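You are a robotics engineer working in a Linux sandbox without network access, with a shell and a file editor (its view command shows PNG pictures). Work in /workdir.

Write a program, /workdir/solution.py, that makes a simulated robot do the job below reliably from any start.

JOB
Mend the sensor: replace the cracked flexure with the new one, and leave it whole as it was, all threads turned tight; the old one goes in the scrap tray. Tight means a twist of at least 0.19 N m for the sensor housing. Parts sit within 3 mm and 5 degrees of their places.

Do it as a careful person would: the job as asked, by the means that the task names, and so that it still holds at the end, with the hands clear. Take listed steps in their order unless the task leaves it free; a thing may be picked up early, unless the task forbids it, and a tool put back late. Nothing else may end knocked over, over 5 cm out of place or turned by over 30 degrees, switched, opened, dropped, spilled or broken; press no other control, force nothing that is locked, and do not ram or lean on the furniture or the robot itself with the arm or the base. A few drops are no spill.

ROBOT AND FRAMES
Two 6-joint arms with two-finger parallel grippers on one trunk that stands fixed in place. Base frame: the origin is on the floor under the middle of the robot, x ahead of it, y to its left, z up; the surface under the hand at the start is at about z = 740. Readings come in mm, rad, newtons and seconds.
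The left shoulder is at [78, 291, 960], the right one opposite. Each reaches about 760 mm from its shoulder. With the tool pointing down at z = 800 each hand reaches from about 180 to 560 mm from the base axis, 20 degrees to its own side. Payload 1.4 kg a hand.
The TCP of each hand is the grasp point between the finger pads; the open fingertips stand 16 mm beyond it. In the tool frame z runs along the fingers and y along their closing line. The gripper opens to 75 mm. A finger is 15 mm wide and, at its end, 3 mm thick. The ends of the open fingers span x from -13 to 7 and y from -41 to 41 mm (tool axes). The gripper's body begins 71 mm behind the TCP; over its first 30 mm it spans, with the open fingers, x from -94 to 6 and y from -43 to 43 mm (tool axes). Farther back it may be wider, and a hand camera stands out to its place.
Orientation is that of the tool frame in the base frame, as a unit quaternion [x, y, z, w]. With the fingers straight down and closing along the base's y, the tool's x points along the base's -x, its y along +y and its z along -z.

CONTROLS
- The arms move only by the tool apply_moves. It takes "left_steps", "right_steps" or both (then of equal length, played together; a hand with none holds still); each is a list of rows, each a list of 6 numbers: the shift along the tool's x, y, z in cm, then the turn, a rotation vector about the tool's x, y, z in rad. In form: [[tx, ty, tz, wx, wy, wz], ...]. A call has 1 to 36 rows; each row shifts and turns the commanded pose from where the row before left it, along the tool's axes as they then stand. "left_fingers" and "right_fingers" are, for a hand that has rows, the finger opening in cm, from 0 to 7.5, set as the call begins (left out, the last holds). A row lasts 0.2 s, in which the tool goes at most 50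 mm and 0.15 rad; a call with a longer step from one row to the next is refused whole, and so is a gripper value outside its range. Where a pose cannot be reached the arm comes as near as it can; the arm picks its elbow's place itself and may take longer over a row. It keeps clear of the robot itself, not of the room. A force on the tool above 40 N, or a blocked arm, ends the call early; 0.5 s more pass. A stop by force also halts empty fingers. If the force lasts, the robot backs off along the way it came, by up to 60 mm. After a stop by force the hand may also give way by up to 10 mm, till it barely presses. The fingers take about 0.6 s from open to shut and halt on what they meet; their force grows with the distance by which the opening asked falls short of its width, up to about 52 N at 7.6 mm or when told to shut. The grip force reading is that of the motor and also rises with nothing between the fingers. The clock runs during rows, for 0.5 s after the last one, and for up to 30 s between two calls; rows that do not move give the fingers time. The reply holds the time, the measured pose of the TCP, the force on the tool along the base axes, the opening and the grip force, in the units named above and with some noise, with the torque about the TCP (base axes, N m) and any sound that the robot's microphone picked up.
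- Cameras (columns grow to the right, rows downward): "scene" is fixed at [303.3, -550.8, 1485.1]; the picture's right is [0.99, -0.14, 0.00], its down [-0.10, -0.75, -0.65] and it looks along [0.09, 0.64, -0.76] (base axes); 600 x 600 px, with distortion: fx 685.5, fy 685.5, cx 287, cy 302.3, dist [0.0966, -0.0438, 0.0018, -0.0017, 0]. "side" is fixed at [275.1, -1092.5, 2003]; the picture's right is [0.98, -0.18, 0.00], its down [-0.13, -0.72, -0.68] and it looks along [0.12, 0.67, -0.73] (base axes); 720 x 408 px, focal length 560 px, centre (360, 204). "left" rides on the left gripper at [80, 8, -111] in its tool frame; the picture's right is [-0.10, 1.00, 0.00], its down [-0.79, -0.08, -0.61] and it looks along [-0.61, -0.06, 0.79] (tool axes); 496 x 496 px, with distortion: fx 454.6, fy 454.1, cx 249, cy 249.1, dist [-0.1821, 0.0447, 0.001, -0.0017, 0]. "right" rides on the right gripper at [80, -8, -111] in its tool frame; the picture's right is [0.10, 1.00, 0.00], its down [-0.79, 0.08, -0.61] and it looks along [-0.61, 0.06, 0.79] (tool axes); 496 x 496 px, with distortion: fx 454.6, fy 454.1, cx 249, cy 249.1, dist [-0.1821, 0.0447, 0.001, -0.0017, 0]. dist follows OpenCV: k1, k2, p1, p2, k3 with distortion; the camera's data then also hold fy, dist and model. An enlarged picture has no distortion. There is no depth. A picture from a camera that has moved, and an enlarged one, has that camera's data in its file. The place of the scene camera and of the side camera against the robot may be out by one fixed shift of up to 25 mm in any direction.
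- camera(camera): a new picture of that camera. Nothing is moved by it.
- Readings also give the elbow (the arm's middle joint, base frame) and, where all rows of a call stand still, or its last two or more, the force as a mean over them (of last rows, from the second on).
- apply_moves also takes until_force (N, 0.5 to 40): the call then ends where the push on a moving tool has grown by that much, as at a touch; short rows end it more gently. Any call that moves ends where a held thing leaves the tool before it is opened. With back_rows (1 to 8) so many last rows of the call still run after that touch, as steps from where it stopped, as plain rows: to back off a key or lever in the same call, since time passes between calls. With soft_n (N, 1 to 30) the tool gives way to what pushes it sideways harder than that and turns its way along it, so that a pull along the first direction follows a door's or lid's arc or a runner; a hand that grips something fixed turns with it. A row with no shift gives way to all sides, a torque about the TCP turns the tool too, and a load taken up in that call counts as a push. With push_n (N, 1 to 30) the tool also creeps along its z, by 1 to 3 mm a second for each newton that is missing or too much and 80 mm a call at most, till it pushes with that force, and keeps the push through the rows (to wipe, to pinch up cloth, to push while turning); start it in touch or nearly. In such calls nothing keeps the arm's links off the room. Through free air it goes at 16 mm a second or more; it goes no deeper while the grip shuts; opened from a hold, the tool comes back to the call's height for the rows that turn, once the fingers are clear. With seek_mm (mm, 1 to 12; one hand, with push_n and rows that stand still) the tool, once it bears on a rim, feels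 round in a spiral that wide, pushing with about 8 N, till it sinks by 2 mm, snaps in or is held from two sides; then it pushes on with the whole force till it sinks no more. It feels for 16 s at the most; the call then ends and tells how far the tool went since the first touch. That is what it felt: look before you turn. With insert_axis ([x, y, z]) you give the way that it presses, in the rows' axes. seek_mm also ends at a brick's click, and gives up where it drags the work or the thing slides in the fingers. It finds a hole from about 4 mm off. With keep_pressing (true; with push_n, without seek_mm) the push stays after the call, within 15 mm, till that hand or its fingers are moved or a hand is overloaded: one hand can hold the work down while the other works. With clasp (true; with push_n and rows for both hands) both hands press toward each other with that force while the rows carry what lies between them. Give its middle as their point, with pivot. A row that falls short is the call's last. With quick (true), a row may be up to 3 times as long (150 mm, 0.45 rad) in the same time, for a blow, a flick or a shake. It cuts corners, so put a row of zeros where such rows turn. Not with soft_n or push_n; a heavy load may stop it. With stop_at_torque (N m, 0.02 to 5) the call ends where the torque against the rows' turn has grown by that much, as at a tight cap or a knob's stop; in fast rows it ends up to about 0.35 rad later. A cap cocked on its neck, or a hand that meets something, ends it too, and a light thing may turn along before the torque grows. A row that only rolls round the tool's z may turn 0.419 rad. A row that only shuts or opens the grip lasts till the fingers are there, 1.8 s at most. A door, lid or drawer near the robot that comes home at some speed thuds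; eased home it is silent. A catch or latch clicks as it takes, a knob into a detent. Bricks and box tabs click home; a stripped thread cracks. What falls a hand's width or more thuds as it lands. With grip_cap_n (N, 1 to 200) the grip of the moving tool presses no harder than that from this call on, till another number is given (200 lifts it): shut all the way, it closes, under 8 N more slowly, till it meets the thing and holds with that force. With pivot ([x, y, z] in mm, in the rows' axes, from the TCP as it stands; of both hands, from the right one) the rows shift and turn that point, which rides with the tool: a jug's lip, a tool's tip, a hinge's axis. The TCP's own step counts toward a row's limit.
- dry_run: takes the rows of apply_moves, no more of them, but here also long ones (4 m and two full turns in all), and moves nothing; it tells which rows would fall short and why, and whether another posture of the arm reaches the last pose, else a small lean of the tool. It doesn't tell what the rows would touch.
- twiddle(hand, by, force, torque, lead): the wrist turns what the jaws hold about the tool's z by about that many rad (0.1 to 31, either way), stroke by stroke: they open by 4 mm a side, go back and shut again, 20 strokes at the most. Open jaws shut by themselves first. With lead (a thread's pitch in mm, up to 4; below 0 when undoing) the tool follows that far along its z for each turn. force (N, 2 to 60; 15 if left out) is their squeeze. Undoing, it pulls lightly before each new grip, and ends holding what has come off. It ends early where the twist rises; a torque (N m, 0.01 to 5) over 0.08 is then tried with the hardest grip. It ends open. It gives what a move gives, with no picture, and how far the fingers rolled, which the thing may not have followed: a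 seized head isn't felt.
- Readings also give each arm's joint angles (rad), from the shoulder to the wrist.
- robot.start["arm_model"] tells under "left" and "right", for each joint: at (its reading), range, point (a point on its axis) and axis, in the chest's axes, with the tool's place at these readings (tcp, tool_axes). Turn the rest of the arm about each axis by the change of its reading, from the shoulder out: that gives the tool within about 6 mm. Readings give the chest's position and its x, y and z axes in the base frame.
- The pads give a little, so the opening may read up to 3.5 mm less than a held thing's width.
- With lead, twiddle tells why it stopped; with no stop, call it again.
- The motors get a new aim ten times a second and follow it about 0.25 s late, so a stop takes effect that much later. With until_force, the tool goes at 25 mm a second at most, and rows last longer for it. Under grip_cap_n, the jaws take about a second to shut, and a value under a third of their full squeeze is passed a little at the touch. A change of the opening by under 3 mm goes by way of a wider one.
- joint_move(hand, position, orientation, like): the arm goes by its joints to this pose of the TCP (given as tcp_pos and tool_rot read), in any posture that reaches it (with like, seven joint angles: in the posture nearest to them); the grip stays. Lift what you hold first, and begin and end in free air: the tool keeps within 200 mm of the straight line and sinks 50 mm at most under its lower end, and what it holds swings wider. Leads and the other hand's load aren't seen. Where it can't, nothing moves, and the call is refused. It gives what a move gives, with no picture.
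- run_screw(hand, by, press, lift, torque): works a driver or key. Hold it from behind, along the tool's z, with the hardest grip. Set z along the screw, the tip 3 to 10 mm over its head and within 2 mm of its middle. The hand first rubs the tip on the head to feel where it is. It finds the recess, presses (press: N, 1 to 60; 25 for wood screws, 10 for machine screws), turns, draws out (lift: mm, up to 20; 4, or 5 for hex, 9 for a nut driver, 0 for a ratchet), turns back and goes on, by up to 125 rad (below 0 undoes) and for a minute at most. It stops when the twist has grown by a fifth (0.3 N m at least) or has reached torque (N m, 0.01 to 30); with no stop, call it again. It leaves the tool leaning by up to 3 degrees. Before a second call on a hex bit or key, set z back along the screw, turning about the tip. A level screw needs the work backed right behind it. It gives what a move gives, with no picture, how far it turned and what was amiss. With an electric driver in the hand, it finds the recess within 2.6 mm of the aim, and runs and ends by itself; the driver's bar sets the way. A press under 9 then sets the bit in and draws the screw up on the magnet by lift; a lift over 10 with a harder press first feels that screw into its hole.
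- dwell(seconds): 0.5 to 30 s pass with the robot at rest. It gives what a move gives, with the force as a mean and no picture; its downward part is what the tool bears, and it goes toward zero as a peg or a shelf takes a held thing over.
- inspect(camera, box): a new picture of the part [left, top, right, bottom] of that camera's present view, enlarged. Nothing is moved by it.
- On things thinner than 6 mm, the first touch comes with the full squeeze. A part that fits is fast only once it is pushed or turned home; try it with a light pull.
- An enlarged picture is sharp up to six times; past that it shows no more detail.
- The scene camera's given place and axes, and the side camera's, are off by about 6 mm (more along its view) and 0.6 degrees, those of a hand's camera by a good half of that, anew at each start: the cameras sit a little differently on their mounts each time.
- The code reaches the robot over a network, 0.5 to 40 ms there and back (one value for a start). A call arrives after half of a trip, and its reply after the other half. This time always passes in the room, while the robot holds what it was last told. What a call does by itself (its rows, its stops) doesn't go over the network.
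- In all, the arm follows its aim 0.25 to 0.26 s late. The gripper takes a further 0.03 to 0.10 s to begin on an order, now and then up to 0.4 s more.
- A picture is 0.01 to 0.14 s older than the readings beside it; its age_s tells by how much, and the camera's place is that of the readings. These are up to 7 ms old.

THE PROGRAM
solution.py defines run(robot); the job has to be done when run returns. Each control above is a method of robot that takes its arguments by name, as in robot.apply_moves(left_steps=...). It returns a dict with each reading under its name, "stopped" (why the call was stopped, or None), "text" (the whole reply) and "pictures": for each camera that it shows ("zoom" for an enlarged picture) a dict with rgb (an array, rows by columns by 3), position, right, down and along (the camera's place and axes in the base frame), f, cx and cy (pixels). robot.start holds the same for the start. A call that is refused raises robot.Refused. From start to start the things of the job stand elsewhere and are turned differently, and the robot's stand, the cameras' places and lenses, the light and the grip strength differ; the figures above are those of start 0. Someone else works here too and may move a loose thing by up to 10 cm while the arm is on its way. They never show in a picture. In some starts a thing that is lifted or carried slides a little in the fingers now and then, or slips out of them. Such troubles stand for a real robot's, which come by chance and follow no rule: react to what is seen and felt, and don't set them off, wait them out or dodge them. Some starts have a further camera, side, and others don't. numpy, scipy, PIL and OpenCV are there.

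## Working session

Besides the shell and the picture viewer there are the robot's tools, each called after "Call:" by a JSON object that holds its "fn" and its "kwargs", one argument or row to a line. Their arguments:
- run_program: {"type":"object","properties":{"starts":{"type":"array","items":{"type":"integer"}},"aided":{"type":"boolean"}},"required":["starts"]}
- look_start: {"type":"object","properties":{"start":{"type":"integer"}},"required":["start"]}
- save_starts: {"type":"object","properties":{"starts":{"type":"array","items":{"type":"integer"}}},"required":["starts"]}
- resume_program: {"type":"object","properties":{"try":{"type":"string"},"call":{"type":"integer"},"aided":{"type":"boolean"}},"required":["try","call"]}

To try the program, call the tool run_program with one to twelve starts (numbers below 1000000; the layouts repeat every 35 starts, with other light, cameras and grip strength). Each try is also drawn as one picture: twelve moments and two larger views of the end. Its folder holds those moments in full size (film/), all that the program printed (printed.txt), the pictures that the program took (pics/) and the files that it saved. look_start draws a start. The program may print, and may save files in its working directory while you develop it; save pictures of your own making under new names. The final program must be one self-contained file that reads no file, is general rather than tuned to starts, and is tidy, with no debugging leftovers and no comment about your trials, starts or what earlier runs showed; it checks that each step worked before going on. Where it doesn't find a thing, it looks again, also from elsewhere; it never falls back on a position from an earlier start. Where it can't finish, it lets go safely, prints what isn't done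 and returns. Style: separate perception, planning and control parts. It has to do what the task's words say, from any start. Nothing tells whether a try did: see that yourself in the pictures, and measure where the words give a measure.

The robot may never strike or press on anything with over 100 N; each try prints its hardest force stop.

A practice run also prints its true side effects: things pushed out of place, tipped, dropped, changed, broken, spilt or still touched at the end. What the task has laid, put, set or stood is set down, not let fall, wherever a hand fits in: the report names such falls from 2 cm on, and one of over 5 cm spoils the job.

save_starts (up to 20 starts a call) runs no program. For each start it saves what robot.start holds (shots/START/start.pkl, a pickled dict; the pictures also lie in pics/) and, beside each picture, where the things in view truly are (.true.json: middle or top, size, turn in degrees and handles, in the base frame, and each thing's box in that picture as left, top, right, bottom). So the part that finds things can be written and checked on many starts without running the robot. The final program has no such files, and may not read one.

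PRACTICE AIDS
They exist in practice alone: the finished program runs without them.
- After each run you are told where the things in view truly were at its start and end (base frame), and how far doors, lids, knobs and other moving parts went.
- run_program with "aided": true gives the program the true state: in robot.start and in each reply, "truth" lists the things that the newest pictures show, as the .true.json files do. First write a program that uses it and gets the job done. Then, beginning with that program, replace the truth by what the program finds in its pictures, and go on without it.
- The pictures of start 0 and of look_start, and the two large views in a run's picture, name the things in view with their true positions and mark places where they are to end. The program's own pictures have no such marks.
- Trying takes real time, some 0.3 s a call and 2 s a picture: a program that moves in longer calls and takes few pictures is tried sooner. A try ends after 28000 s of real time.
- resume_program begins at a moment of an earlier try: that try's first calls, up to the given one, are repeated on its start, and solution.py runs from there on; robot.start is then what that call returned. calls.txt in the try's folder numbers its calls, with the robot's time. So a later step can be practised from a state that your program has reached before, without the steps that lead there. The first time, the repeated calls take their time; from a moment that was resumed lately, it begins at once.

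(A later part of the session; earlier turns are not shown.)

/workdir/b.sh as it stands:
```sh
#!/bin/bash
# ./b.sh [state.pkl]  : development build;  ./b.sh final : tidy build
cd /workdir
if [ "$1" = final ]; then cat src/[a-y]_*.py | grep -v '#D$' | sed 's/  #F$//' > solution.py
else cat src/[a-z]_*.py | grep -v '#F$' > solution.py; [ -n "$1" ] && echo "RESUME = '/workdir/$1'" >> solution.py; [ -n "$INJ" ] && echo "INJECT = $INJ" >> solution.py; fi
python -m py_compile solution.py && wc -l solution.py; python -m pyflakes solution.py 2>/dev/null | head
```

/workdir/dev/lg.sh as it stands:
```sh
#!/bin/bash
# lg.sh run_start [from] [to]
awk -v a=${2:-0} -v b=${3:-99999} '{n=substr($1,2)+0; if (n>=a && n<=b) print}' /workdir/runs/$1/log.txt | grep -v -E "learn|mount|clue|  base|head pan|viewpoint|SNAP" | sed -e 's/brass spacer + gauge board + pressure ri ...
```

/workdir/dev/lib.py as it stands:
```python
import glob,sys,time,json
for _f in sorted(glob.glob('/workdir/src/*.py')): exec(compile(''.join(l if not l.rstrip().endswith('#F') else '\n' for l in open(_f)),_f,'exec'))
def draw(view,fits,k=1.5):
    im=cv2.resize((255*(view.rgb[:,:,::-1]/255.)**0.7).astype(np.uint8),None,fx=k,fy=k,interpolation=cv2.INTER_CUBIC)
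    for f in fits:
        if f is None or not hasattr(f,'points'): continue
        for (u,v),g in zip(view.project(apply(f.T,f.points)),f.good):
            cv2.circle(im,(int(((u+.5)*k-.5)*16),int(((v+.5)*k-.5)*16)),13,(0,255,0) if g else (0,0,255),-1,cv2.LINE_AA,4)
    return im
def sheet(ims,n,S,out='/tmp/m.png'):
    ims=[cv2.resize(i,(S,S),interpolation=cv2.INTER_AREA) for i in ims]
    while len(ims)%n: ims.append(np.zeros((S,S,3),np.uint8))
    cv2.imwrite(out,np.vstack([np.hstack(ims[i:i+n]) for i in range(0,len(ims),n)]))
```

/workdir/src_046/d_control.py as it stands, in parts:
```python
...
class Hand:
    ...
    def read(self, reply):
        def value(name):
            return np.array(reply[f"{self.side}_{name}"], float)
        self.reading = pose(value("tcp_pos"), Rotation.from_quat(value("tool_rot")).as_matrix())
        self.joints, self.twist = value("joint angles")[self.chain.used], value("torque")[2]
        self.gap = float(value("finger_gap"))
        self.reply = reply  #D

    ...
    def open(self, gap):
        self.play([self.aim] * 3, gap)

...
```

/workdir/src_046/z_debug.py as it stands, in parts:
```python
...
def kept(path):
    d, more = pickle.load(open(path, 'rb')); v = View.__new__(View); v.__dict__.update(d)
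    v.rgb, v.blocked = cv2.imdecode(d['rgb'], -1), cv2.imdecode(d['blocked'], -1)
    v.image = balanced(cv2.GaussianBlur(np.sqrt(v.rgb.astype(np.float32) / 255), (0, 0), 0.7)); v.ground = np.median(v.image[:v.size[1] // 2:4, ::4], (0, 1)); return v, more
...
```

Call:
{"fn": "run_program", "kwargs": {
  "starts": [161,162,163,164,165,166,167,168,169,170,171,172]
}}

```text
start 161: the program ran to its end; ended at 536 s after 284 calls; force stops 0; side effects: none; picture: runs/046_start161/film.png
truly, at the start (base frame, mm): new flexure middle [273.0, 57.0, 746.0], turned -34.0 degrees; stylus middle [375.0, 90.0, 821.0], turned -90.0 degrees; sensor housing middle [375.0, 90.0, 793.0], turned -90.0 degrees; scrap tray top [387.0, 271.0, 744.0], turned -56.0 degrees; long lens middle [465.0, -310.0, 774.0], turned -90.0 degrees; lens cap middle [385.0, -312.0, 752.0], turned -90.0 degrees; ring light middle [380.0, -232.0, 752.0], turned -90.0 degrees; spacer middle [310.0, -315.0, 761.0], turned -90.0 degrees; camera middle [465.0, -232.0, 766.0], turned -90.0 degrees; grey projector board middle [340.0, -270.0, 748.0], turned -90.0 degrees; diffuser ring middle [292.0, -232.0, 751.0], turned -90.0 degrees; knurled nut middle [255.0, -315.0, 754.0], turned -90.0 degrees; marker ball middle [200.0, -290.0, 761.0], turned -90.0 degrees; pattern projector middle [210.0, -225.0, 771.0], turned -90.0 degrees; face plate middle [470.0, -520.0, 760.0], turned -90.0 degrees; camera head base middle [325.0, -520.0, 772.0], turned -90.0 degrees
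truly, at the end (base frame, mm): new flexure middle [375.0, 90.0, 778.0], turned 90.0 degrees; stylus middle [375.0, 90.0, 821.0], turned -30.0 degrees; sensor housing middle [375.0, 90.0, 793.0], turned -74.0 degrees; cracked flexure middle [388.0, 268.0, 750.0], turned -55.0 degrees; scrap tray top [387.0, 271.0, 744.0], turned -56.0 degrees; spacer middle [310.0, -315.0, 761.0], turned -90.0 degrees; long lens middle [465.0, -310.0, 774.0], turned -90.0 degrees; lens cap middle [385.0, -312.0, 752.0], turned -90.0 degrees; knurled nut middle [255.0, -315.0, 754.0], turned -90.0 degrees; diffuser ring middle [292.0, -232.0, 751.0], turned -90.0 degrees; grey projector board middle [340.0, -270.0, 748.0], turned -90.0 degrees; ring light middle [380.0, -232.0, 752.0], turned -90.0 degrees; marker ball middle [200.0, -290.0, 761.0], turned -90.0 degrees; scrap tray middle [387.0, 271.0, 752.0], turned -56.0 degrees; pattern projector middle [210.0, -225.0, 771.0], turned -90.0 degrees; camera middle [465.0, -232.0, 766.0], turned -90.0 degrees
The housing resists with 0.65 N m.
The sensor is mended and the cracked flexure lies in the scrap tray.

start 162: the program ran to its end; ended at 523 s after 285 calls; force stops 0; side effects: none; picture: runs/046_start162/film.png
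truly, at the start (base frame, mm): new flexure middle [535.0, -91.0, 746.0], turned -99.0 degrees; stylus middle [375.0, -10.0, 821.0], turned -90.0 degrees; sensor housing middle [375.0, -10.0, 793.0], turned -90.0 degrees; scrap tray top [506.0, 54.0, 744.0], turned -72.0 degrees; green spares board middle [335.0, -175.0, 758.0], turned -90.0 degrees; pattern projector middle [210.0, -325.0, 771.0], turned -90.0 degrees; diffuser ring middle [292.0, -332.0, 751.0], turned -90.0 degrees; scrap tray middle [506.0, 54.0, 752.0], turned -72.0 degrees; ring light middle [380.0, -332.0, 752.0], turned -90.0 degrees; marker ball middle [200.0, -390.0, 761.0], turned -90.0 degrees; grey projector board middle [340.0, -370.0, 748.0], turned -90.0 degrees; camera middle [465.0, -332.0, 766.0], turned -90.0 degrees; spacer middle [310.0, -415.0, 761.0], turned -90.0 degrees; knurled nut middle [255.0, -415.0, 754.0], turned -90.0 degrees; lens cap middle [385.0, -412.0, 752.0], turned -90.0 degrees; long lens middle [465.0, -410.0, 774.0], turned -90.0 degrees
truly, at the end (base frame, mm): new flexure middle [375.0, -10.0, 778.0], turned -90.0 degrees; stylus middle [376.0, -10.0, 821.0], turned -110.0 degrees; sensor housing middle [375.0, -10.0, 793.0], turned 37.0 degrees; cracked flexure middle [507.0, 54.0, 750.0], turned -103.0 degrees; scrap tray top [506.0, 54.0, 744.0], turned -72.0 degrees; ring light middle [380.0, -332.0, 752.0], turned -90.0 degrees; diffuser ring middle [292.0, -332.0, 751.0], turned -90.0 degrees; camera middle [465.0, -332.0, 766.0], turned -90.0 degrees; spacer middle [310.0, -415.0, 761.0], turned -90.0 degrees; pattern projector middle [210.0, -325.0, 771.0], turned -90.0 degrees; long lens middle [465.0, -410.0, 774.0], turned -90.0 degrees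; grey projector board middle [340.0, -370.0, 748.0], turned -90.0 degrees; lens cap middle [385.0, -412.0, 752.0], turned -90.0 degrees; knurled nut middle [255.0, -415.0, 754.0], turned -90.0 degrees; green spares board middle [335.0, -175.0, 758.0], turned -90.0 degrees; marker ball middle [200.0, -390.0, 761.0], turned -90.0 degrees
The housing resists with 0.73 N m.
The sensor is mended and the cracked flexure lies in the scrap tray.

start 163: the program ran to its end; ended at 629 s after 361 calls; force stops 0; side effects: none; picture: runs/046_start163/film.png
truly, at the start (base frame, mm): new flexure middle [300.0, -141.0, 746.0], turned 170.0 degrees; stylus middle [475.0, 90.0, 821.0], turned -90.0 degrees; sensor housing middle [475.0, 90.0, 793.0], turned -90.0 degrees; scrap tray top [529.0, 238.0, 744.0], turned -123.0 degrees; spacer middle [410.0, -315.0, 761.0], turned -90.0 degrees; knurled nut middle [355.0, -315.0, 754.0], turned -90.0 degrees; grey projector board middle [440.0, -270.0, 748.0], turned -90.0 degrees; diffuser ring middle [392.0, -232.0, 751.0], turned -90.0 degrees; lens cap middle [485.0, -312.0, 752.0], turned -90.0 degrees; marker ball middle [300.0, -290.0, 761.0], turned -90.0 degrees; pattern projector middle [310.0, -225.0, 771.0], turned -90.0 degrees; ring light middle [480.0, -232.0, 752.0], turned -90.0 degrees; long lens middle [565.0, -310.0, 774.0], turned -90.0 degrees; camera middle [565.0, -232.0, 766.0], turned -90.0 degrees; camera head base middle [425.0, -520.0, 772.0], turned -90.0 degrees; green spares board middle [435.0, -75.0, 758.0], turned -90.0 degrees
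truly, at the end (base frame, mm): new flexure middle [475.0, 90.0, 778.0], turned -90.0 degrees; stylus middle [476.0, 90.0, 821.0], turned -91.0 degrees; sensor housing middle [475.0, 90.0, 793.0], turned -35.0 degrees; cracked flexure middle [527.0, 239.0, 750.0], turned -53.0 degrees; scrap tray top [529.0, 238.0, 744.0], turned -123.0 degrees; marker ball middle [300.0, -290.0, 761.0], turned -90.0 degrees; pattern projector middle [310.0, -225.0, 771.0], turned -90.0 degrees; knurled nut middle [355.0, -315.0, 754.0], turned -90.0 degrees; spacer middle [410.0, -315.0, 761.0], turned -90.0 degrees; diffuser ring middle [392.0, -232.0, 751.0], turned -90.0 degrees; grey projector board middle [440.0, -270.0, 748.0], turned -90.0 degrees; lens cap middle [485.0, -312.0, 752.0], turned -90.0 degrees; ring light middle [480.0, -232.0, 752.0], turned -90.0 degrees; long lens middle [565.0, -310.0, 774.0], turned -90.0 degrees; camera middle [565.0, -232.0, 766.0], turned -90.0 degrees; scrap tray middle [529.0, 238.0, 752.0], turned -123.0 degrees
Trying again: the left hand was stopped: stopped in row 12 (left hand): the held thing left the tool; the commanded pose is now the measured one.
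Trying again: the brass spacer has slid out of the fingers.
The housing resists with 0.55 N m.
The sensor is mended and the cracked flexure lies in the scrap tray.

start 164: the program ran to its end; ended at 568 s after 310 calls; force stops 0; side effects: none; picture: runs/046_start164/film.png
truly, at the start (base frame, mm): new flexure middle [426.0, -96.0, 746.0], turned -109.0 degrees; stylus middle [541.0, -202.0, 821.0], turned -135.0 degrees; sensor housing middle [541.0, -202.0, 793.0], turned -135.0 degrees; scrap tray top [669.0, -66.0, 744.0], turned -163.0 degrees; pattern projector middle [201.0, -308.0, 771.0], turned -135.0 degrees; diffuser ring middle [254.0, -371.0, 751.0], turned -135.0 degrees; green spares board middle [396.0, -290.0, 758.0], turned -135.0 degrees; marker ball middle [148.0, -347.0, 761.0], turned -135.0 degrees; ring light middle [317.0, -433.0, 752.0], turned -135.0 degrees; knurled nut middle [170.0, -403.0, 754.0], turned -135.0 degrees; grey projector board middle [262.0, -431.0, 748.0], turned -135.0 degrees; spacer middle [209.0, -442.0, 761.0], turned -135.0 degrees; lens cap middle [264.0, -493.0, 752.0], turned -135.0 degrees; camera middle [377.0, -493.0, 766.0], turned -135.0 degrees; long lens middle [322.0, -548.0, 774.0], turned -135.0 degrees
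truly, at the end (base frame, mm): new flexure middle [541.0, -202.0, 778.0], turned -134.0 degrees; stylus middle [541.0, -202.0, 821.0], turned -105.0 degrees; sensor housing middle [541.0, -202.0, 793.0], turned -125.0 degrees; cracked flexure middle [660.0, -68.0, 750.0], turned -80.0 degrees; scrap tray top [669.0, -66.0, 744.0], turned -163.0 degrees; pattern projector middle [201.0, -308.0, 771.0], turned -135.0 degrees; diffuser ring middle [254.0, -371.0, 751.0], turned -135.0 degrees; green spares board middle [396.0, -290.0, 758.0], turned -135.0 degrees; ring light middle [317.0, -433.0, 752.0], turned -135.0 degrees; spacer middle [209.0, -442.0, 761.0], turned -135.0 degrees; marker ball middle [148.0, -347.0, 761.0], turned -135.0 degrees; grey projector board middle [262.0, -431.0, 748.0], turned -135.0 degrees; knurled nut middle [170.0, -403.0, 754.0], turned -135.0 degrees; camera middle [377.0, -493.0, 766.0], turned -135.0 degrees; lens cap middle [264.0, -493.0, 752.0], turned -135.0 degrees; long lens middle [322.0, -548.0, 774.0], turned -135.0 degrees
The housing resists with 0.45 N m.
The sensor is mended and the cracked flexure lies in the scrap tray.

start 165: the program ran to its end; ended at 542 s after 301 calls; force stops 0; side effects: none; picture: runs/046_start165/film.png
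truly, at the start (base frame, mm): new flexure middle [459.0, 33.0, 746.0], turned -131.0 degrees; stylus middle [375.0, 140.0, 821.0], turned -90.0 degrees; sensor housing middle [375.0, 140.0, 793.0], turned -90.0 degrees; scrap tray top [441.0, 313.0, 744.0], turned -93.0 degrees; long lens middle [465.0, -260.0, 774.0], turned -90.0 degrees; lens cap middle [385.0, -262.0, 752.0], turned -90.0 degrees; grey projector board middle [340.0, -220.0, 748.0], turned -90.0 degrees; ring light middle [380.0, -182.0, 752.0], turned -90.0 degrees; camera middle [465.0, -182.0, 766.0], turned -90.0 degrees; knurled nut middle [255.0, -265.0, 754.0], turned -90.0 degrees; face plate middle [470.0, -470.0, 760.0], turned -90.0 degrees; camera head base middle [325.0, -470.0, 772.0], turned -90.0 degrees; face plate rest middle [470.0, -470.0, 748.0], turned -90.0 degrees; marker ball middle [200.0, -240.0, 761.0], turned -90.0 degrees; camera head leaflet middle [634.0, -470.0, 873.0], turned -90.0 degrees; green spares board middle [335.0, -25.0, 758.0], turned -90.0 degrees
truly, at the end (base frame, mm): new flexure middle [375.0, 140.0, 778.0], turned -90.0 degrees; stylus middle [376.0, 140.0, 821.0], turned -91.0 degrees; sensor housing middle [375.0, 140.0, 793.0], turned -76.0 degrees; cracked flexure middle [444.0, 313.0, 750.0], turned -53.0 degrees; scrap tray top [441.0, 313.0, 744.0], turned -93.0 degrees; knurled nut middle [255.0, -265.0, 754.0], turned -90.0 degrees; marker ball middle [200.0, -240.0, 761.0], turned -90.0 degrees; grey projector board middle [340.0, -220.0, 748.0], turned -90.0 degrees; scrap tray middle [441.0, 313.0, 752.0], turned -93.0 degrees; camera middle [465.0, -182.0, 766.0], turned -90.0 degrees
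Trying again: the new flexure is not where it was.
The housing resists with 0.79 N m.
The sensor is mended and the cracked flexure lies in the scrap tray.

start 166: the program ran to its end; ended at 543 s after 295 calls; force stops 0; side effects: none; picture: runs/046_start166/film.png
truly, at the start (base frame, mm): new flexure middle [438.0, -11.0, 750.0], turned -119.0 degrees; stylus middle [475.0, 90.0, 821.0], turned -90.0 degrees; sensor housing middle [475.0, 90.0, 793.0], turned -90.0 degrees; scrap tray top [519.0, 265.0, 744.0], turned -94.0 degrees; pattern projector middle [310.0, -225.0, 771.0], turned -90.0 degrees; green spares board middle [409.0, -65.0, 758.0], turned -109.0 degrees; diffuser ring middle [392.0, -232.0, 751.0], turned -90.0 degrees; marker ball middle [300.0, -290.0, 761.0], turned -90.0 degrees; scrap tray middle [519.0, 265.0, 752.0], turned -94.0 degrees; knurled nut middle [355.0, -315.0, 754.0], turned -90.0 degrees; ring light middle [480.0, -232.0, 752.0], turned -90.0 degrees; grey projector board middle [440.0, -270.0, 748.0], turned -90.0 degrees; spacer middle [410.0, -315.0, 761.0], turned -90.0 degrees; lens cap middle [485.0, -312.0, 752.0], turned -90.0 degrees; camera middle [565.0, -232.0, 766.0], turned -90.0 degrees
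truly, at the end (base frame, mm): new flexure middle [475.0, 91.0, 778.0], turned -90.0 degrees; stylus middle [476.0, 90.0, 821.0], turned -90.0 degrees; sensor housing middle [475.0, 90.0, 793.0], turned 109.0 degrees; cracked flexure middle [522.0, 266.0, 750.0], turned -63.0 degrees; scrap tray top [519.0, 265.0, 744.0], turned -94.0 degrees; marker ball middle [300.0, -290.0, 761.0], turned -90.0 degrees; knurled nut middle [355.0, -315.0, 754.0], turned -90.0 degrees; pattern projector middle [310.0, -225.0, 771.0], turned -90.0 degrees; spacer middle [410.0, -315.0, 761.0], turned -90.0 degrees; diffuser ring middle [392.0, -232.0, 751.0], turned -90.0 degrees; grey projector board middle [440.0, -270.0, 748.0], turned -90.0 degrees; lens cap middle [485.0, -312.0, 752.0], turned -90.0 degrees; ring light middle [480.0, -232.0, 752.0], turned -90.0 degrees; long lens middle [565.0, -310.0, 774.0], turned -90.0 degrees; camera middle [565.0, -232.0, 766.0], turned -90.0 degrees; scrap tray middle [519.0, 265.0, 752.0], turned -94.0 degrees
The housing resists with 0.59 N m.
The sensor is mended and the cracked flexure lies in the scrap tray.

start 167: the program ran to its end; ended at 767 s after 417 calls; force stops 0; side effects: none; picture: runs/046_start167/film.png
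truly, at the start (base frame, mm): new flexure middle [384.0, -185.0, 752.0], turned -10.0 degrees; stylus middle [375.0, -10.0, 821.0], turned -90.0 degrees; sensor housing middle [375.0, -10.0, 793.0], turned -90.0 degrees; scrap tray top [432.0, 189.0, 744.0], turned -118.0 degrees; green spares board middle [308.0, -168.0, 758.0], turned -111.0 degrees; scrap tray middle [432.0, 189.0, 752.0], turned -118.0 degrees; pattern projector middle [210.0, -325.0, 771.0], turned -90.0 degrees; diffuser ring middle [292.0, -332.0, 751.0], turned -90.0 degrees; ring light middle [380.0, -332.0, 752.0], turned -90.0 degrees; grey projector board middle [340.0, -370.0, 748.0], turned -90.0 degrees; camera middle [465.0, -332.0, 766.0], turned -90.0 degrees; force sensor leaflet middle [658.0, 112.0, 873.0], turned -100.0 degrees
truly, at the end (base frame, mm): new flexure middle [375.0, -10.0, 778.0], turned -91.0 degrees; gauge board middle [375.0, -10.0, 800.0], turned -91.0 degrees; stylus middle [376.0, -10.0, 821.0], turned -91.0 degrees; sensor housing middle [375.0, -10.0, 793.0], turned 48.0 degrees; cracked flexure middle [435.0, 189.0, 750.0], turned -119.0 degrees; scrap tray top [432.0, 189.0, 744.0], turned -118.0 degrees; ring light middle [380.0, -332.0, 752.0], turned -90.0 degrees; pattern projector middle [210.0, -325.0, 771.0], turned -90.0 degrees; camera middle [465.0, -332.0, 766.0], turned -90.0 degrees; grey projector board middle [340.0, -370.0, 748.0], turned -90.0 degrees; long lens middle [465.0, -410.0, 774.0], turned -90.0 degrees; green spares board middle [308.0, -168.0, 758.0], turned -111.0 degrees; scrap tray middle [432.0, 189.0, 752.0], turned -118.0 degrees
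Trying again: the right hand was stopped: stopped in row 12 (right hand): the held thing left the tool; the commanded pose is now the measured one.
The housing resists with 0.69 N m.
The sensor is mended and the cracked flexure lies in the scrap tray.

start 168: the program ran to its end; ended at 533 s after 290 calls; force stops 0; side effects: none; picture: runs/046_start168/film.png
truly, at the start (base frame, mm): new flexure middle [583.0, 122.0, 746.0], turned 78.0 degrees; stylus middle [475.0, 90.0, 821.0], turned -90.0 degrees; sensor housing middle [475.0, 90.0, 793.0], turned -90.0 degrees; scrap tray top [523.0, 234.0, 744.0], turned -97.0 degrees; pattern projector middle [310.0, -225.0, 771.0], turned -90.0 degrees; green spares board middle [435.0, -75.0, 758.0], turned -90.0 degrees; scrap tray middle [523.0, 234.0, 752.0], turned -97.0 degrees; diffuser ring middle [392.0, -232.0, 751.0], turned -90.0 degrees; marker ball middle [300.0, -290.0, 761.0], turned -90.0 degrees; ring light middle [480.0, -232.0, 752.0], turned -90.0 degrees; grey projector board middle [440.0, -270.0, 748.0], turned -90.0 degrees; camera middle [565.0, -232.0, 766.0], turned -90.0 degrees
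truly, at the end (base frame, mm): new flexure middle [475.0, 90.0, 778.0], turned 90.0 degrees; stylus middle [476.0, 90.0, 821.0], turned -101.0 degrees; sensor housing middle [475.0, 90.0, 793.0], turned -51.0 degrees; cracked flexure middle [525.0, 236.0, 750.0], turned -57.0 degrees; scrap tray top [523.0, 234.0, 744.0], turned -97.0 degrees; marker ball middle [300.0, -290.0, 761.0], turned -90.0 degrees; pattern projector middle [310.0, -225.0, 771.0], turned -90.0 degrees; diffuser ring middle [392.0, -232.0, 751.0], turned -90.0 degrees; grey projector board middle [440.0, -270.0, 748.0], turned -90.0 degrees; ring light middle [480.0, -232.0, 752.0], turned -90.0 degrees; scrap tray middle [523.0, 234.0, 752.0], turned -97.0 degrees; camera middle [565.0, -232.0, 766.0], turned -90.0 degrees
The housing resists with 0.55 N m.
The sensor is mended and the cracked flexure lies in the scrap tray.

start 169: the program ran to its end; ended at 595 s after 328 calls; force stops 0; side effects: none; picture: runs/046_start169/film.png
truly, at the start (base frame, mm): new flexure middle [515.0, -156.0, 752.0], turned -129.0 degrees; stylus middle [475.0, -10.0, 821.0], turned -90.0 degrees; sensor housing middle [475.0, -10.0, 793.0], turned -90.0 degrees; scrap tray top [517.0, 157.0, 744.0], turned -90.0 degrees; scrap tray middle [517.0, 157.0, 752.0], turned -90.0 degrees; green spares board middle [458.0, -183.0, 758.0], turned -98.0 degrees; pattern projector middle [310.0, -325.0, 771.0], turned -90.0 degrees; diffuser ring middle [392.0, -332.0, 751.0], turned -90.0 degrees; marker ball middle [300.0, -390.0, 761.0], turned -90.0 degrees; ring light middle [480.0, -332.0, 752.0], turned -90.0 degrees; knurled nut middle [355.0, -415.0, 754.0], turned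 -90.0 degrees; grey projector board middle [440.0, -370.0, 748.0], turned -90.0 degrees
truly, at the end (base frame, mm): new flexure middle [475.0, -10.0, 778.0], turned -90.0 degrees; stylus middle [476.0, -10.0, 821.0], turned -41.0 degrees; sensor housing middle [475.0, -10.0, 793.0], turned -9.0 degrees; cracked flexure middle [520.0, 156.0, 750.0], turned -60.0 degrees; scrap tray top [517.0, 157.0, 744.0], turned -90.0 degrees; pattern projector middle [310.0, -325.0, 771.0], turned -90.0 degrees; marker ball middle [300.0, -390.0, 761.0], turned -90.0 degrees; diffuser ring middle [392.0, -332.0, 751.0], turned -90.0 degrees; knurled nut middle [355.0, -415.0, 754.0], turned -90.0 degrees; spacer middle [410.0, -415.0, 761.0], turned -90.0 degrees; grey projector board middle [440.0, -370.0, 748.0], turned -90.0 degrees; ring light middle [480.0, -332.0, 752.0], turned -90.0 degrees; lens cap middle [485.0, -412.0, 752.0], turned -90.0 degrees; green spares board middle [457.0, -184.0, 758.0], turned -98.0 degrees; camera middle [565.0, -332.0, 766.0], turned -90.0 degrees; long lens middle [565.0, -410.0, 774.0], turned -90.0 degrees
The housing resists with 0.65 N m.
The sensor is mended and the cracked flexure lies in the scrap tray.

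start 170: the program ran to its end; ended at 559 s after 310 calls; force stops 0; side effects: none; picture: runs/046_start170/film.png
truly, at the start (base frame, mm): new flexure middle [444.0, -101.0, 746.0], turned 14.0 degrees; stylus middle [475.0, 140.0, 821.0], turned -90.0 degrees; sensor housing middle [475.0, 140.0, 793.0], turned -90.0 degrees; scrap tray top [520.0, 308.0, 744.0], turned -79.0 degrees; spacer middle [410.0, -265.0, 761.0], turned -90.0 degrees; knurled nut middle [355.0, -265.0, 754.0], turned -90.0 degrees; lens cap middle [485.0, -262.0, 752.0], turned -90.0 degrees; grey projector board middle [440.0, -220.0, 748.0], turned -90.0 degrees; marker ball middle [300.0, -240.0, 761.0], turned -90.0 degrees; diffuser ring middle [392.0, -182.0, 751.0], turned -90.0 degrees; ring light middle [480.0, -182.0, 752.0], turned -90.0 degrees; pattern projector middle [310.0, -175.0, 771.0], turned -90.0 degrees; long lens middle [565.0, -260.0, 774.0], turned -90.0 degrees; camera head base middle [425.0, -470.0, 772.0], turned -90.0 degrees; camera middle [565.0, -182.0, 766.0], turned -90.0 degrees; face plate middle [570.0, -470.0, 760.0], turned -90.0 degrees
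truly, at the end (base frame, mm): new flexure middle [475.0, 140.0, 778.0], turned -90.0 degrees; stylus middle [475.0, 139.0, 821.0], turned -154.0 degrees; sensor housing middle [475.0, 140.0, 793.0], turned -14.0 degrees; cracked flexure middle [522.0, 309.0, 750.0], turned -89.0 degrees; scrap tray top [520.0, 308.0, 744.0], turned -79.0 degrees; marker ball middle [300.0, -240.0, 761.0], turned -90.0 degrees; knurled nut middle [355.0, -265.0, 754.0], turned -90.0 degrees; spacer middle [410.0, -265.0, 761.0], turned -90.0 degrees; pattern projector middle [310.0, -175.0, 771.0], turned -90.0 degrees; diffuser ring middle [392.0, -182.0, 751.0], turned -90.0 degrees; lens cap middle [485.0, -262.0, 752.0], turned -90.0 degrees; grey projector board middle [440.0, -220.0, 748.0], turned -90.0 degrees; ring light middle [480.0, -182.0, 752.0], turned -90.0 degrees; long lens middle [565.0, -260.0, 774.0], turned -90.0 degrees; camera head base middle [425.0, -470.0, 772.0], turned -90.0 degrees; scrap tray middle [520.0, 308.0, 752.0], turned -79.0 degrees
The housing resists with 0.53 N m.
The sensor is mended and the cracked flexure lies in the scrap tray.

start 171: the program ran to its end; ended at 546 s after 300 calls; force stops 0; side effects: none; picture: runs/046_start171/film.png
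truly, at the start (base frame, mm): new flexure middle [418.0, -181.0, 752.0], turned -19.0 degrees; stylus middle [375.0, -10.0, 821.0], turned -90.0 degrees; sensor housing middle [375.0, -10.0, 793.0], turned -90.0 degrees; scrap tray top [459.0, 147.0, 744.0], turned -81.0 degrees; green spares board middle [391.0, -149.0, 758.0], turned -60.0 degrees; pattern projector middle [210.0, -325.0, 771.0], turned -90.0 degrees; diffuser ring middle [292.0, -332.0, 751.0], turned -90.0 degrees; ring light middle [380.0, -332.0, 752.0], turned -90.0 degrees; scrap tray middle [459.0, 147.0, 752.0], turned -81.0 degrees; grey projector board middle [340.0, -370.0, 748.0], turned -90.0 degrees; camera middle [465.0, -332.0, 766.0], turned -90.0 degrees; marker ball middle [200.0, -390.0, 761.0], turned -90.0 degrees; spacer middle [310.0, -415.0, 761.0], turned -90.0 degrees; knurled nut middle [255.0, -415.0, 754.0], turned -90.0 degrees; long lens middle [465.0, -410.0, 774.0], turned -90.0 degrees; force sensor leaflet middle [663.0, 76.0, 873.0], turned -95.0 degrees
truly, at the end (base frame, mm): new flexure middle [375.0, -10.0, 778.0], turned 90.0 degrees; stylus middle [375.0, -9.0, 822.0], turned -91.0 degrees; sensor housing middle [375.0, -10.0, 793.0], turned 8.0 degrees; cracked flexure middle [460.0, 146.0, 750.0], turned -31.0 degrees; scrap tray top [460.0, 149.0, 744.0], turned -81.0 degrees; diffuser ring middle [292.0, -332.0, 751.0], turned -90.0 degrees; ring light middle [380.0, -332.0, 752.0], turned -90.0 degrees; pattern projector middle [210.0, -325.0, 771.0], turned -90.0 degrees; spacer middle [310.0, -415.0, 761.0], turned -90.0 degrees; grey projector board middle [340.0, -370.0, 748.0], turned -90.0 degrees; knurled nut middle [255.0, -415.0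, 754.0], turned -90.0 degrees; marker ball middle [200.0, -390.0, 761.0], turned -90.0 degrees; scrap tray middle [460.0, 149.0, 752.0], turned -81.0 degrees; green spares board middle [391.0, -149.0, 758.0], turned -60.0 degrees
The housing resists with 0.44 N m.
The sensor is mended and the cracked flexure lies in the scrap tray.

start 172: the program ran to its end; ended at 548 s after 285 calls; force stops 0; side effects: none; picture: runs/046_start172/film.png
truly, at the start (base frame, mm): new flexure middle [302.0, -14.0, 746.0], turned 178.0 degrees; stylus middle [425.0, 40.0, 821.0], turned -90.0 degrees; sensor housing middle [425.0, 40.0, 793.0], turned -90.0 degrees; scrap tray top [440.0, 219.0, 744.0], turned -108.0 degrees; scrap tray middle [440.0, 219.0, 752.0], turned -108.0 degrees; green spares board middle [385.0, -125.0, 758.0], turned -90.0 degrees; pattern projector middle [260.0, -275.0, 771.0], turned -90.0 degrees; diffuser ring middle [342.0, -282.0, 751.0], turned -90.0 degrees; marker ball middle [250.0, -340.0, 761.0], turned -90.0 degrees; ring light middle [430.0, -282.0, 752.0], turned -90.0 degrees; grey projector board middle [390.0, -320.0, 748.0], turned -90.0 degrees; knurled nut middle [305.0, -365.0, 754.0], turned -90.0 degrees; spacer middle [360.0, -365.0, 761.0], turned -90.0 degrees; camera middle [515.0, -282.0, 766.0], turned -90.0 degrees; lens cap middle [435.0, -362.0, 752.0], turned -90.0 degrees
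truly, at the end (base frame, mm): new flexure middle [425.0, 40.0, 778.0], turned -90.0 degrees; stylus middle [425.0, 40.0, 821.0], turned -89.0 degrees; sensor housing middle [425.0, 40.0, 793.0], turned -69.0 degrees; cracked flexure middle [441.0, 221.0, 750.0], turned -38.0 degrees; scrap tray top [440.0, 219.0, 744.0], turned -108.0 degrees; pattern projector middle [260.0, -275.0, 771.0], turned -90.0 degrees; spacer middle [360.0, -365.0, 761.0], turned -90.0 degrees; marker ball middle [250.0, -340.0, 761.0], turned -90.0 degrees; diffuser ring middle [342.0, -282.0, 751.0], turned -90.0 degrees; knurled nut middle [305.0, -365.0, 754.0], turned -90.0 degrees; grey projector board middle [390.0, -320.0, 748.0], turned -90.0 degrees; ring light middle [430.0, -282.0, 752.0], turned -90.0 degrees; lens cap middle [435.0, -362.0, 752.0], turned -90.0 degrees; scrap tray middle [440.0, 219.0, 752.0], turned -108.0 degrees; long lens middle [515.0, -360.0, 774.0], turned -90.0 degrees; camera middle [515.0, -282.0, 766.0], turned -90.0 degrees
The housing resists with 0.46 N m.
The sensor is mended and the cracked flexure lies in the scrap tray.
```

```bash
cd /workdir; for s in 163 167; do echo == $s; W=110 dev/lg.sh 046_start$s | grep -E "TROUBLE|grasp [A-Za-z]+ [0-9.]+ (left|right)|lowered|seated" | awk '{printf "%s | ", substr($0,1,58)}' | sed 's/the commanded.*now//' | cut -c1-2300; echo; done; cat > /tmp/t4.py <<'EOF'
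exec(open('/workdir/dev/lib.py').read())
ims = []
for run, names in (('046_start167', ('new flexure', 'brass spacer', 'gauge board', 'pressure ring')), ('045_start150', ('new flexure', 'brass spacer', 'gauge board', 'pressure ring'))):
    L = open(f'runs/{run}/log.txt').read().split('\n')
    for name in names:
        c = [(float(l.split(name)[1].split()[1]), int(l[1:].split()[0])) for l in L if f'observe {name} 0' in l]
        ns = [n for k, n in c]; n = ns[min(2, len(ns) - 1)]
        v, m = kept(f'runs/{run}/views/{n:04d}_sight.pkl')
        im = (255 * (v.rgb[:, :, ::-1] / 255.) ** 0.6).astype(np.uint8)
        ims.append(im[40:300, 120:380])
sheet([cv2.resize(i, None, fx=2, fy=2, interpolation=cv2.INTER_CUBIC) for i in ims], 4, 440)
EOF
python /tmp/t4.py
```

```text
== 163
[23] grasp stylus 1.60 left 31.51 | [47] lowered -0.79 [ 0.78 -0.66 -0.79 0.04 -0.27 -0.01] | [96] !!! TROUBLE the left hand was stopped: stopped in row | [107] grasp housing 3.28 left 11.46 | [124] lowered 0.05 [ 0.33 -1.01 0.05 -0.04 -0.09 -0.09] | [127] grasp STACK 3.48 left 11.46 | [143] lowered 1.41 [ 0.2 0.84 1.41 0.02 -0.25 0.22] | [146] grasp OLD 0.89 left 11.46 | [161] lowered 0.64 [-1.7 0.05 0.64 0.17 0.24 0.09] | [164] grasp NEW 2.29 left 20.05 | [184] lowered 0.87 [-0.57 -1.33 0.87 -0.14 -0.13 -0.22] | [187] seated NEW [ -0.09 -0.45 0.75 0.81 -0.16 -180. ] | [187] grasp STACK 0.16 left 11.46 | [199] !!! TROUBLE the S has slid out of the fingers  | [210] lowered -0.85 [-0.39 -0.7 -0.85 -0.08 0.27 -0.28] | [219] grasp S 0.42 left 11.46 | [237] lowered 2.46 [-0.61 0.51 2.46 0.01 -0.04 0.08] | [240] seated S [-0.31 0.58 2.24 -0.79 0.15 0.63] | [259] lowered 1.15 [-0.08 1.77 1.15 0.19 -0.35 0.38] | [262] seated G + C [-0.43 0.57 0.93 -0.62 -1.64 -0.04] | [262] grasp housing 0.85 left 11.46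 | [281] lowered 0.53 [-1.35 -0.64 0.53 -0.04 0. -0.09] | [333] grasp stylus 0.90 left 31.51 | [353] lowered 0.05 [ 1.52 0.03 0.05 0.02 -0.23 -0.15] | [356] seated stylus [ 1.49 -0.71 0.16 -0.15 -1.25 -0.09] | 

== 167
[20] grasp stylus 0.85 right 11.46 | [38] lowered 0.09 [ 0.5 0.36 0.09 0.15 -0.08 0.13] | [96] lowered 2.61 [-2.23 -0.89 2.61 -0.2 0.39 0.04] | [99] grasp STACK 2.52 right 11.46 | [115] lowered 1.49 [0.63 1.94 1.49 0.3 0.08 0.25] | [118] grasp OLD 2.88 left 11.46 | [146] lowered 0.26 [ 0.31 0.22 0.26 -0.24 -0.65 -0.14] | [149] grasp NEW 3.35 right -11.46 | [168] lowered -0.79 [ 0.2 0.01 -0.79 0.47 0.05 -0.17] | [171] seated NEW [ 0.8 -0.13 -0.75 0.03 -2.09 -0.03] | [171] grasp STACK 0.15 right 11.46 | [186] !!! TROUBLE the right hand was stopped: stopped in r | [197] grasp C 6.03 left 11.46 | [215] lowered -0.77 [-1.39 -1.09 -0.77 -0.14 0.07 -0.6 ] | [221] grasp G 5.16 left 20.05 | [236] lowered -2.85 [-1.92 -1.05 -2.85 -0.03 -0.06 -0.32] | [242] grasp S 1.62 left 11.46 | [260] lowered 1.37 [-0.19 -0.45 1.37 -0.28 0.1 -0.13] | [263] seated S [ 0.57 -0.09 1.26 -0.27 0.13 -1.51] | [263] grasp G 0.16 left 11.46 | [284] lowered -0.02 [-0.19 -0.24 -0.02 -0.23 -0.21 -0.05] | [287] seated G [-0.44 -0.51 -1.08 0.07 -0.38 0.9 ] | [287] grasp C 0.85 left 11.46 | [306] lowered 1.27 [ 0.05 -0.13 1.27 0.05 -0.02 -0.07] | [309] seated C [-1.08 -0.56 1.43 -1.04 -0.84 -2.02] | [309] grasp housing 1.46 left 11.46 | [328] lowered 0.15 [ 0.42 0.22 0.15 0.21 -0.16 -0. ] | [387] grasp stylus 2.15 right 11.46 | [409] lowered 2.18 [-1.57 0.6 2.18 -0.01 0.08 -0. ] | [412] seated stylus [-0.84 0.09 2.35 -0.04 -0.66 -0.06] | 
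```

View /tmp/m.png

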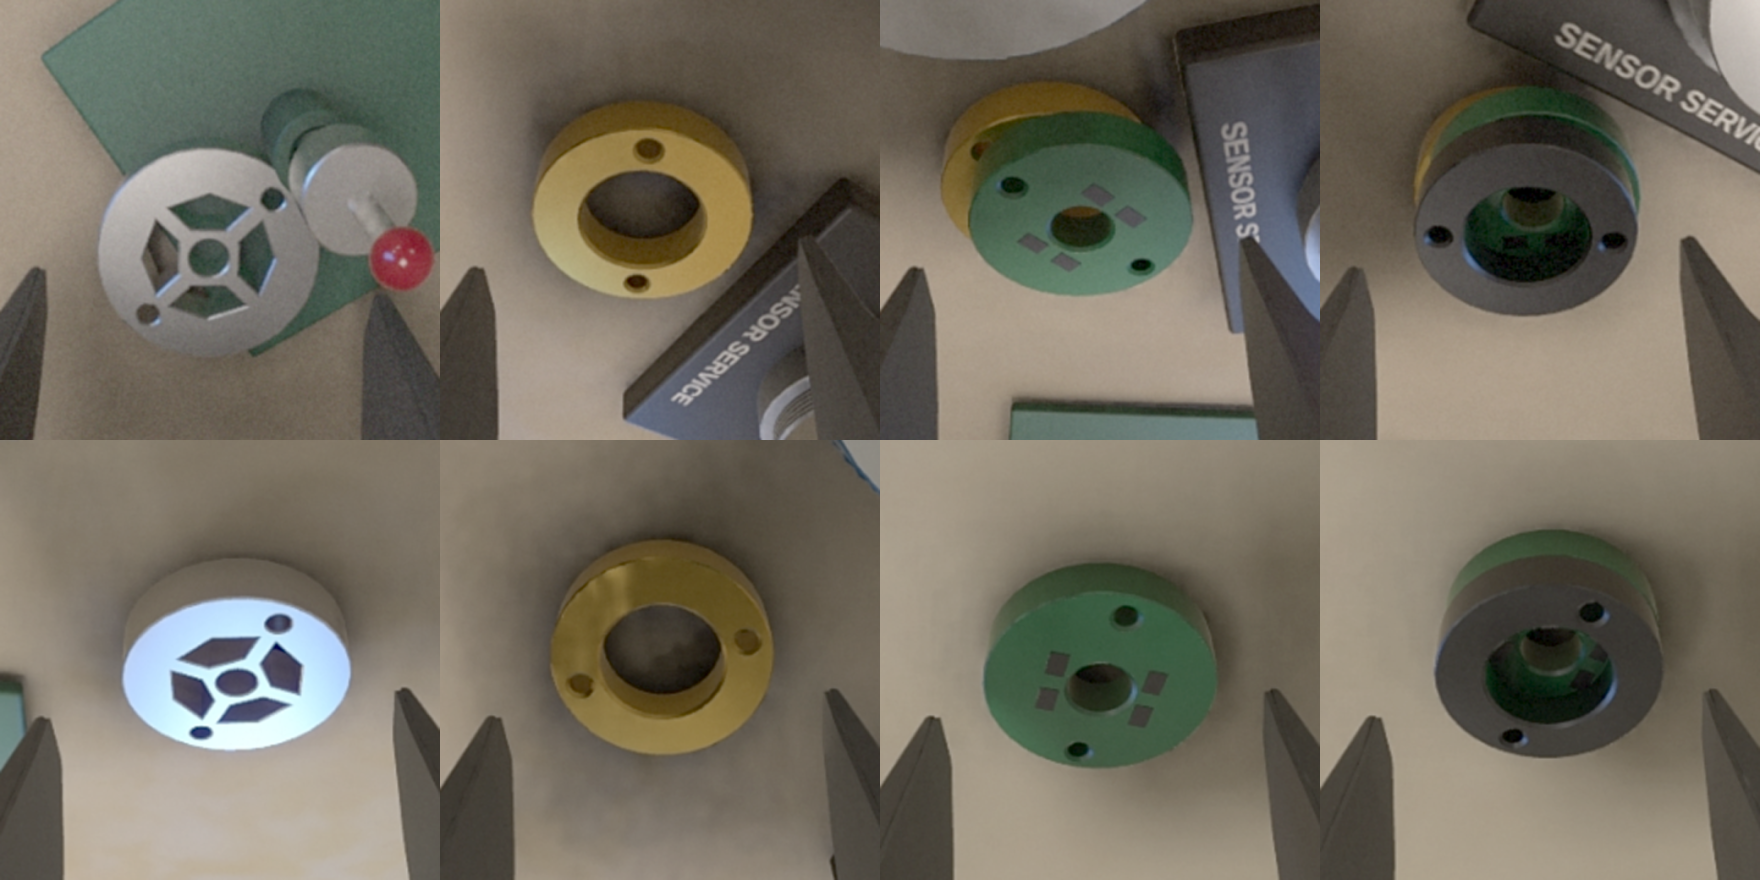

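```bash
cd /workdir; ./b.sh final; awk 'length > 120' solution.py | wc -l; grep -n -E "#D|#F|note\(|show\(|keep\(|inject|truth|pickle|open\(.*['\"]|import |RESUME|CALLS|DEG" solution.py | head -20; sed -n 1,45p solution.py; grep -n "^# ====" solution.py; python - <<'EOF'
import ast, re
src = open('/workdir/solution.py').read(); t = ast.parse(src)
names = [n.name for n in ast.walk(t) if isinstance(n, (ast.FunctionDef, ast.ClassDef))] + [x.id for n in t.body if isinstance(n, ast.Assign) for tt in n.targets for x in ast.walk(tt) if isinstance(x, ast.Name)]
print('unused:', [n for n in names if not n.startswith('__') and len(re.findall(r'\b' + n + r'\b', src)) < 2])
EOF
tail -22 solution.py; grep -n -i -E "\b(trial|trials|earlier run|start [0-9]+|tuned|debug)\b" solution.py
```

```text
2464 solution.py
0
6:import collections
7:import copy
8:import itertools
10:import cv2
11:import numpy as np
12:from scipy.spatial.transform import Rotation
"""Mend the force sensor: take it apart, swap the flexure, put it together again.

Lengths are in mm, angles in rad, poses are 4 x 4 matrices. The work frame is the
robot's base frame, pinned to the sensor's base plate as the hand cameras see it.
"""
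import collections
import copy
import itertools

import cv2
import numpy as np
from scipy.spatial.transform import Rotation


class Trouble(Exception):
    """A step did not work; weight tells how much of the robot's patience that uses up."""

    weight = 1.0


class Missing(Trouble):
    """A long search has not turned a thing up."""

    weight = 3.0


class NoWay(Trouble):
    """A move was planned, but the arm cannot make it."""

    weight = 0.5


MISHAPS = (Trouble, ValueError, IndexError, cv2.error)  # the last three: a picture or a way that defies reckoning


# ======================================================================== geometry

UP = np.array([0.0, 0.0, 1.0])
MIDDLE = np.array([400.0, 0.0, 800.0])  # of the space that the hands work in


def rot(w):
    return Rotation.from_rotvec(w).as_matrix()


36:# ======================================================================== geometry
335:# =========================================================================== things
468:# ====================================================================== perception
1071:# ========================================================================= control
1292:# ======================================================================== planning
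1690:# ================================================================= moving and looking
1983:# ======================================================================== handling
2243:# ============================================================================= job
unused: []
        for hand in self.hands:
            for attempt in range(3):
                try:
                    if hand.load:
                        self.let_go(hand)
                    if attempt:
                        hand.start_afresh()
                        hand.retreat(40)
                    self.rest(hand)
                    break
                except MISHAPS as trouble:
                    print(f"The {hand.side} hand has not come to its rest: {trouble}.")


def run(robot):
    job = Job(robot)
    try:
        job.work()
        print("The sensor is mended and the cracked flexure lies in the scrap tray.")
    except MISHAPS as trouble:
        print(f"Given up: {trouble}. Not done: {'; '.join(job.undone())}.")
    job.withdraw()
```

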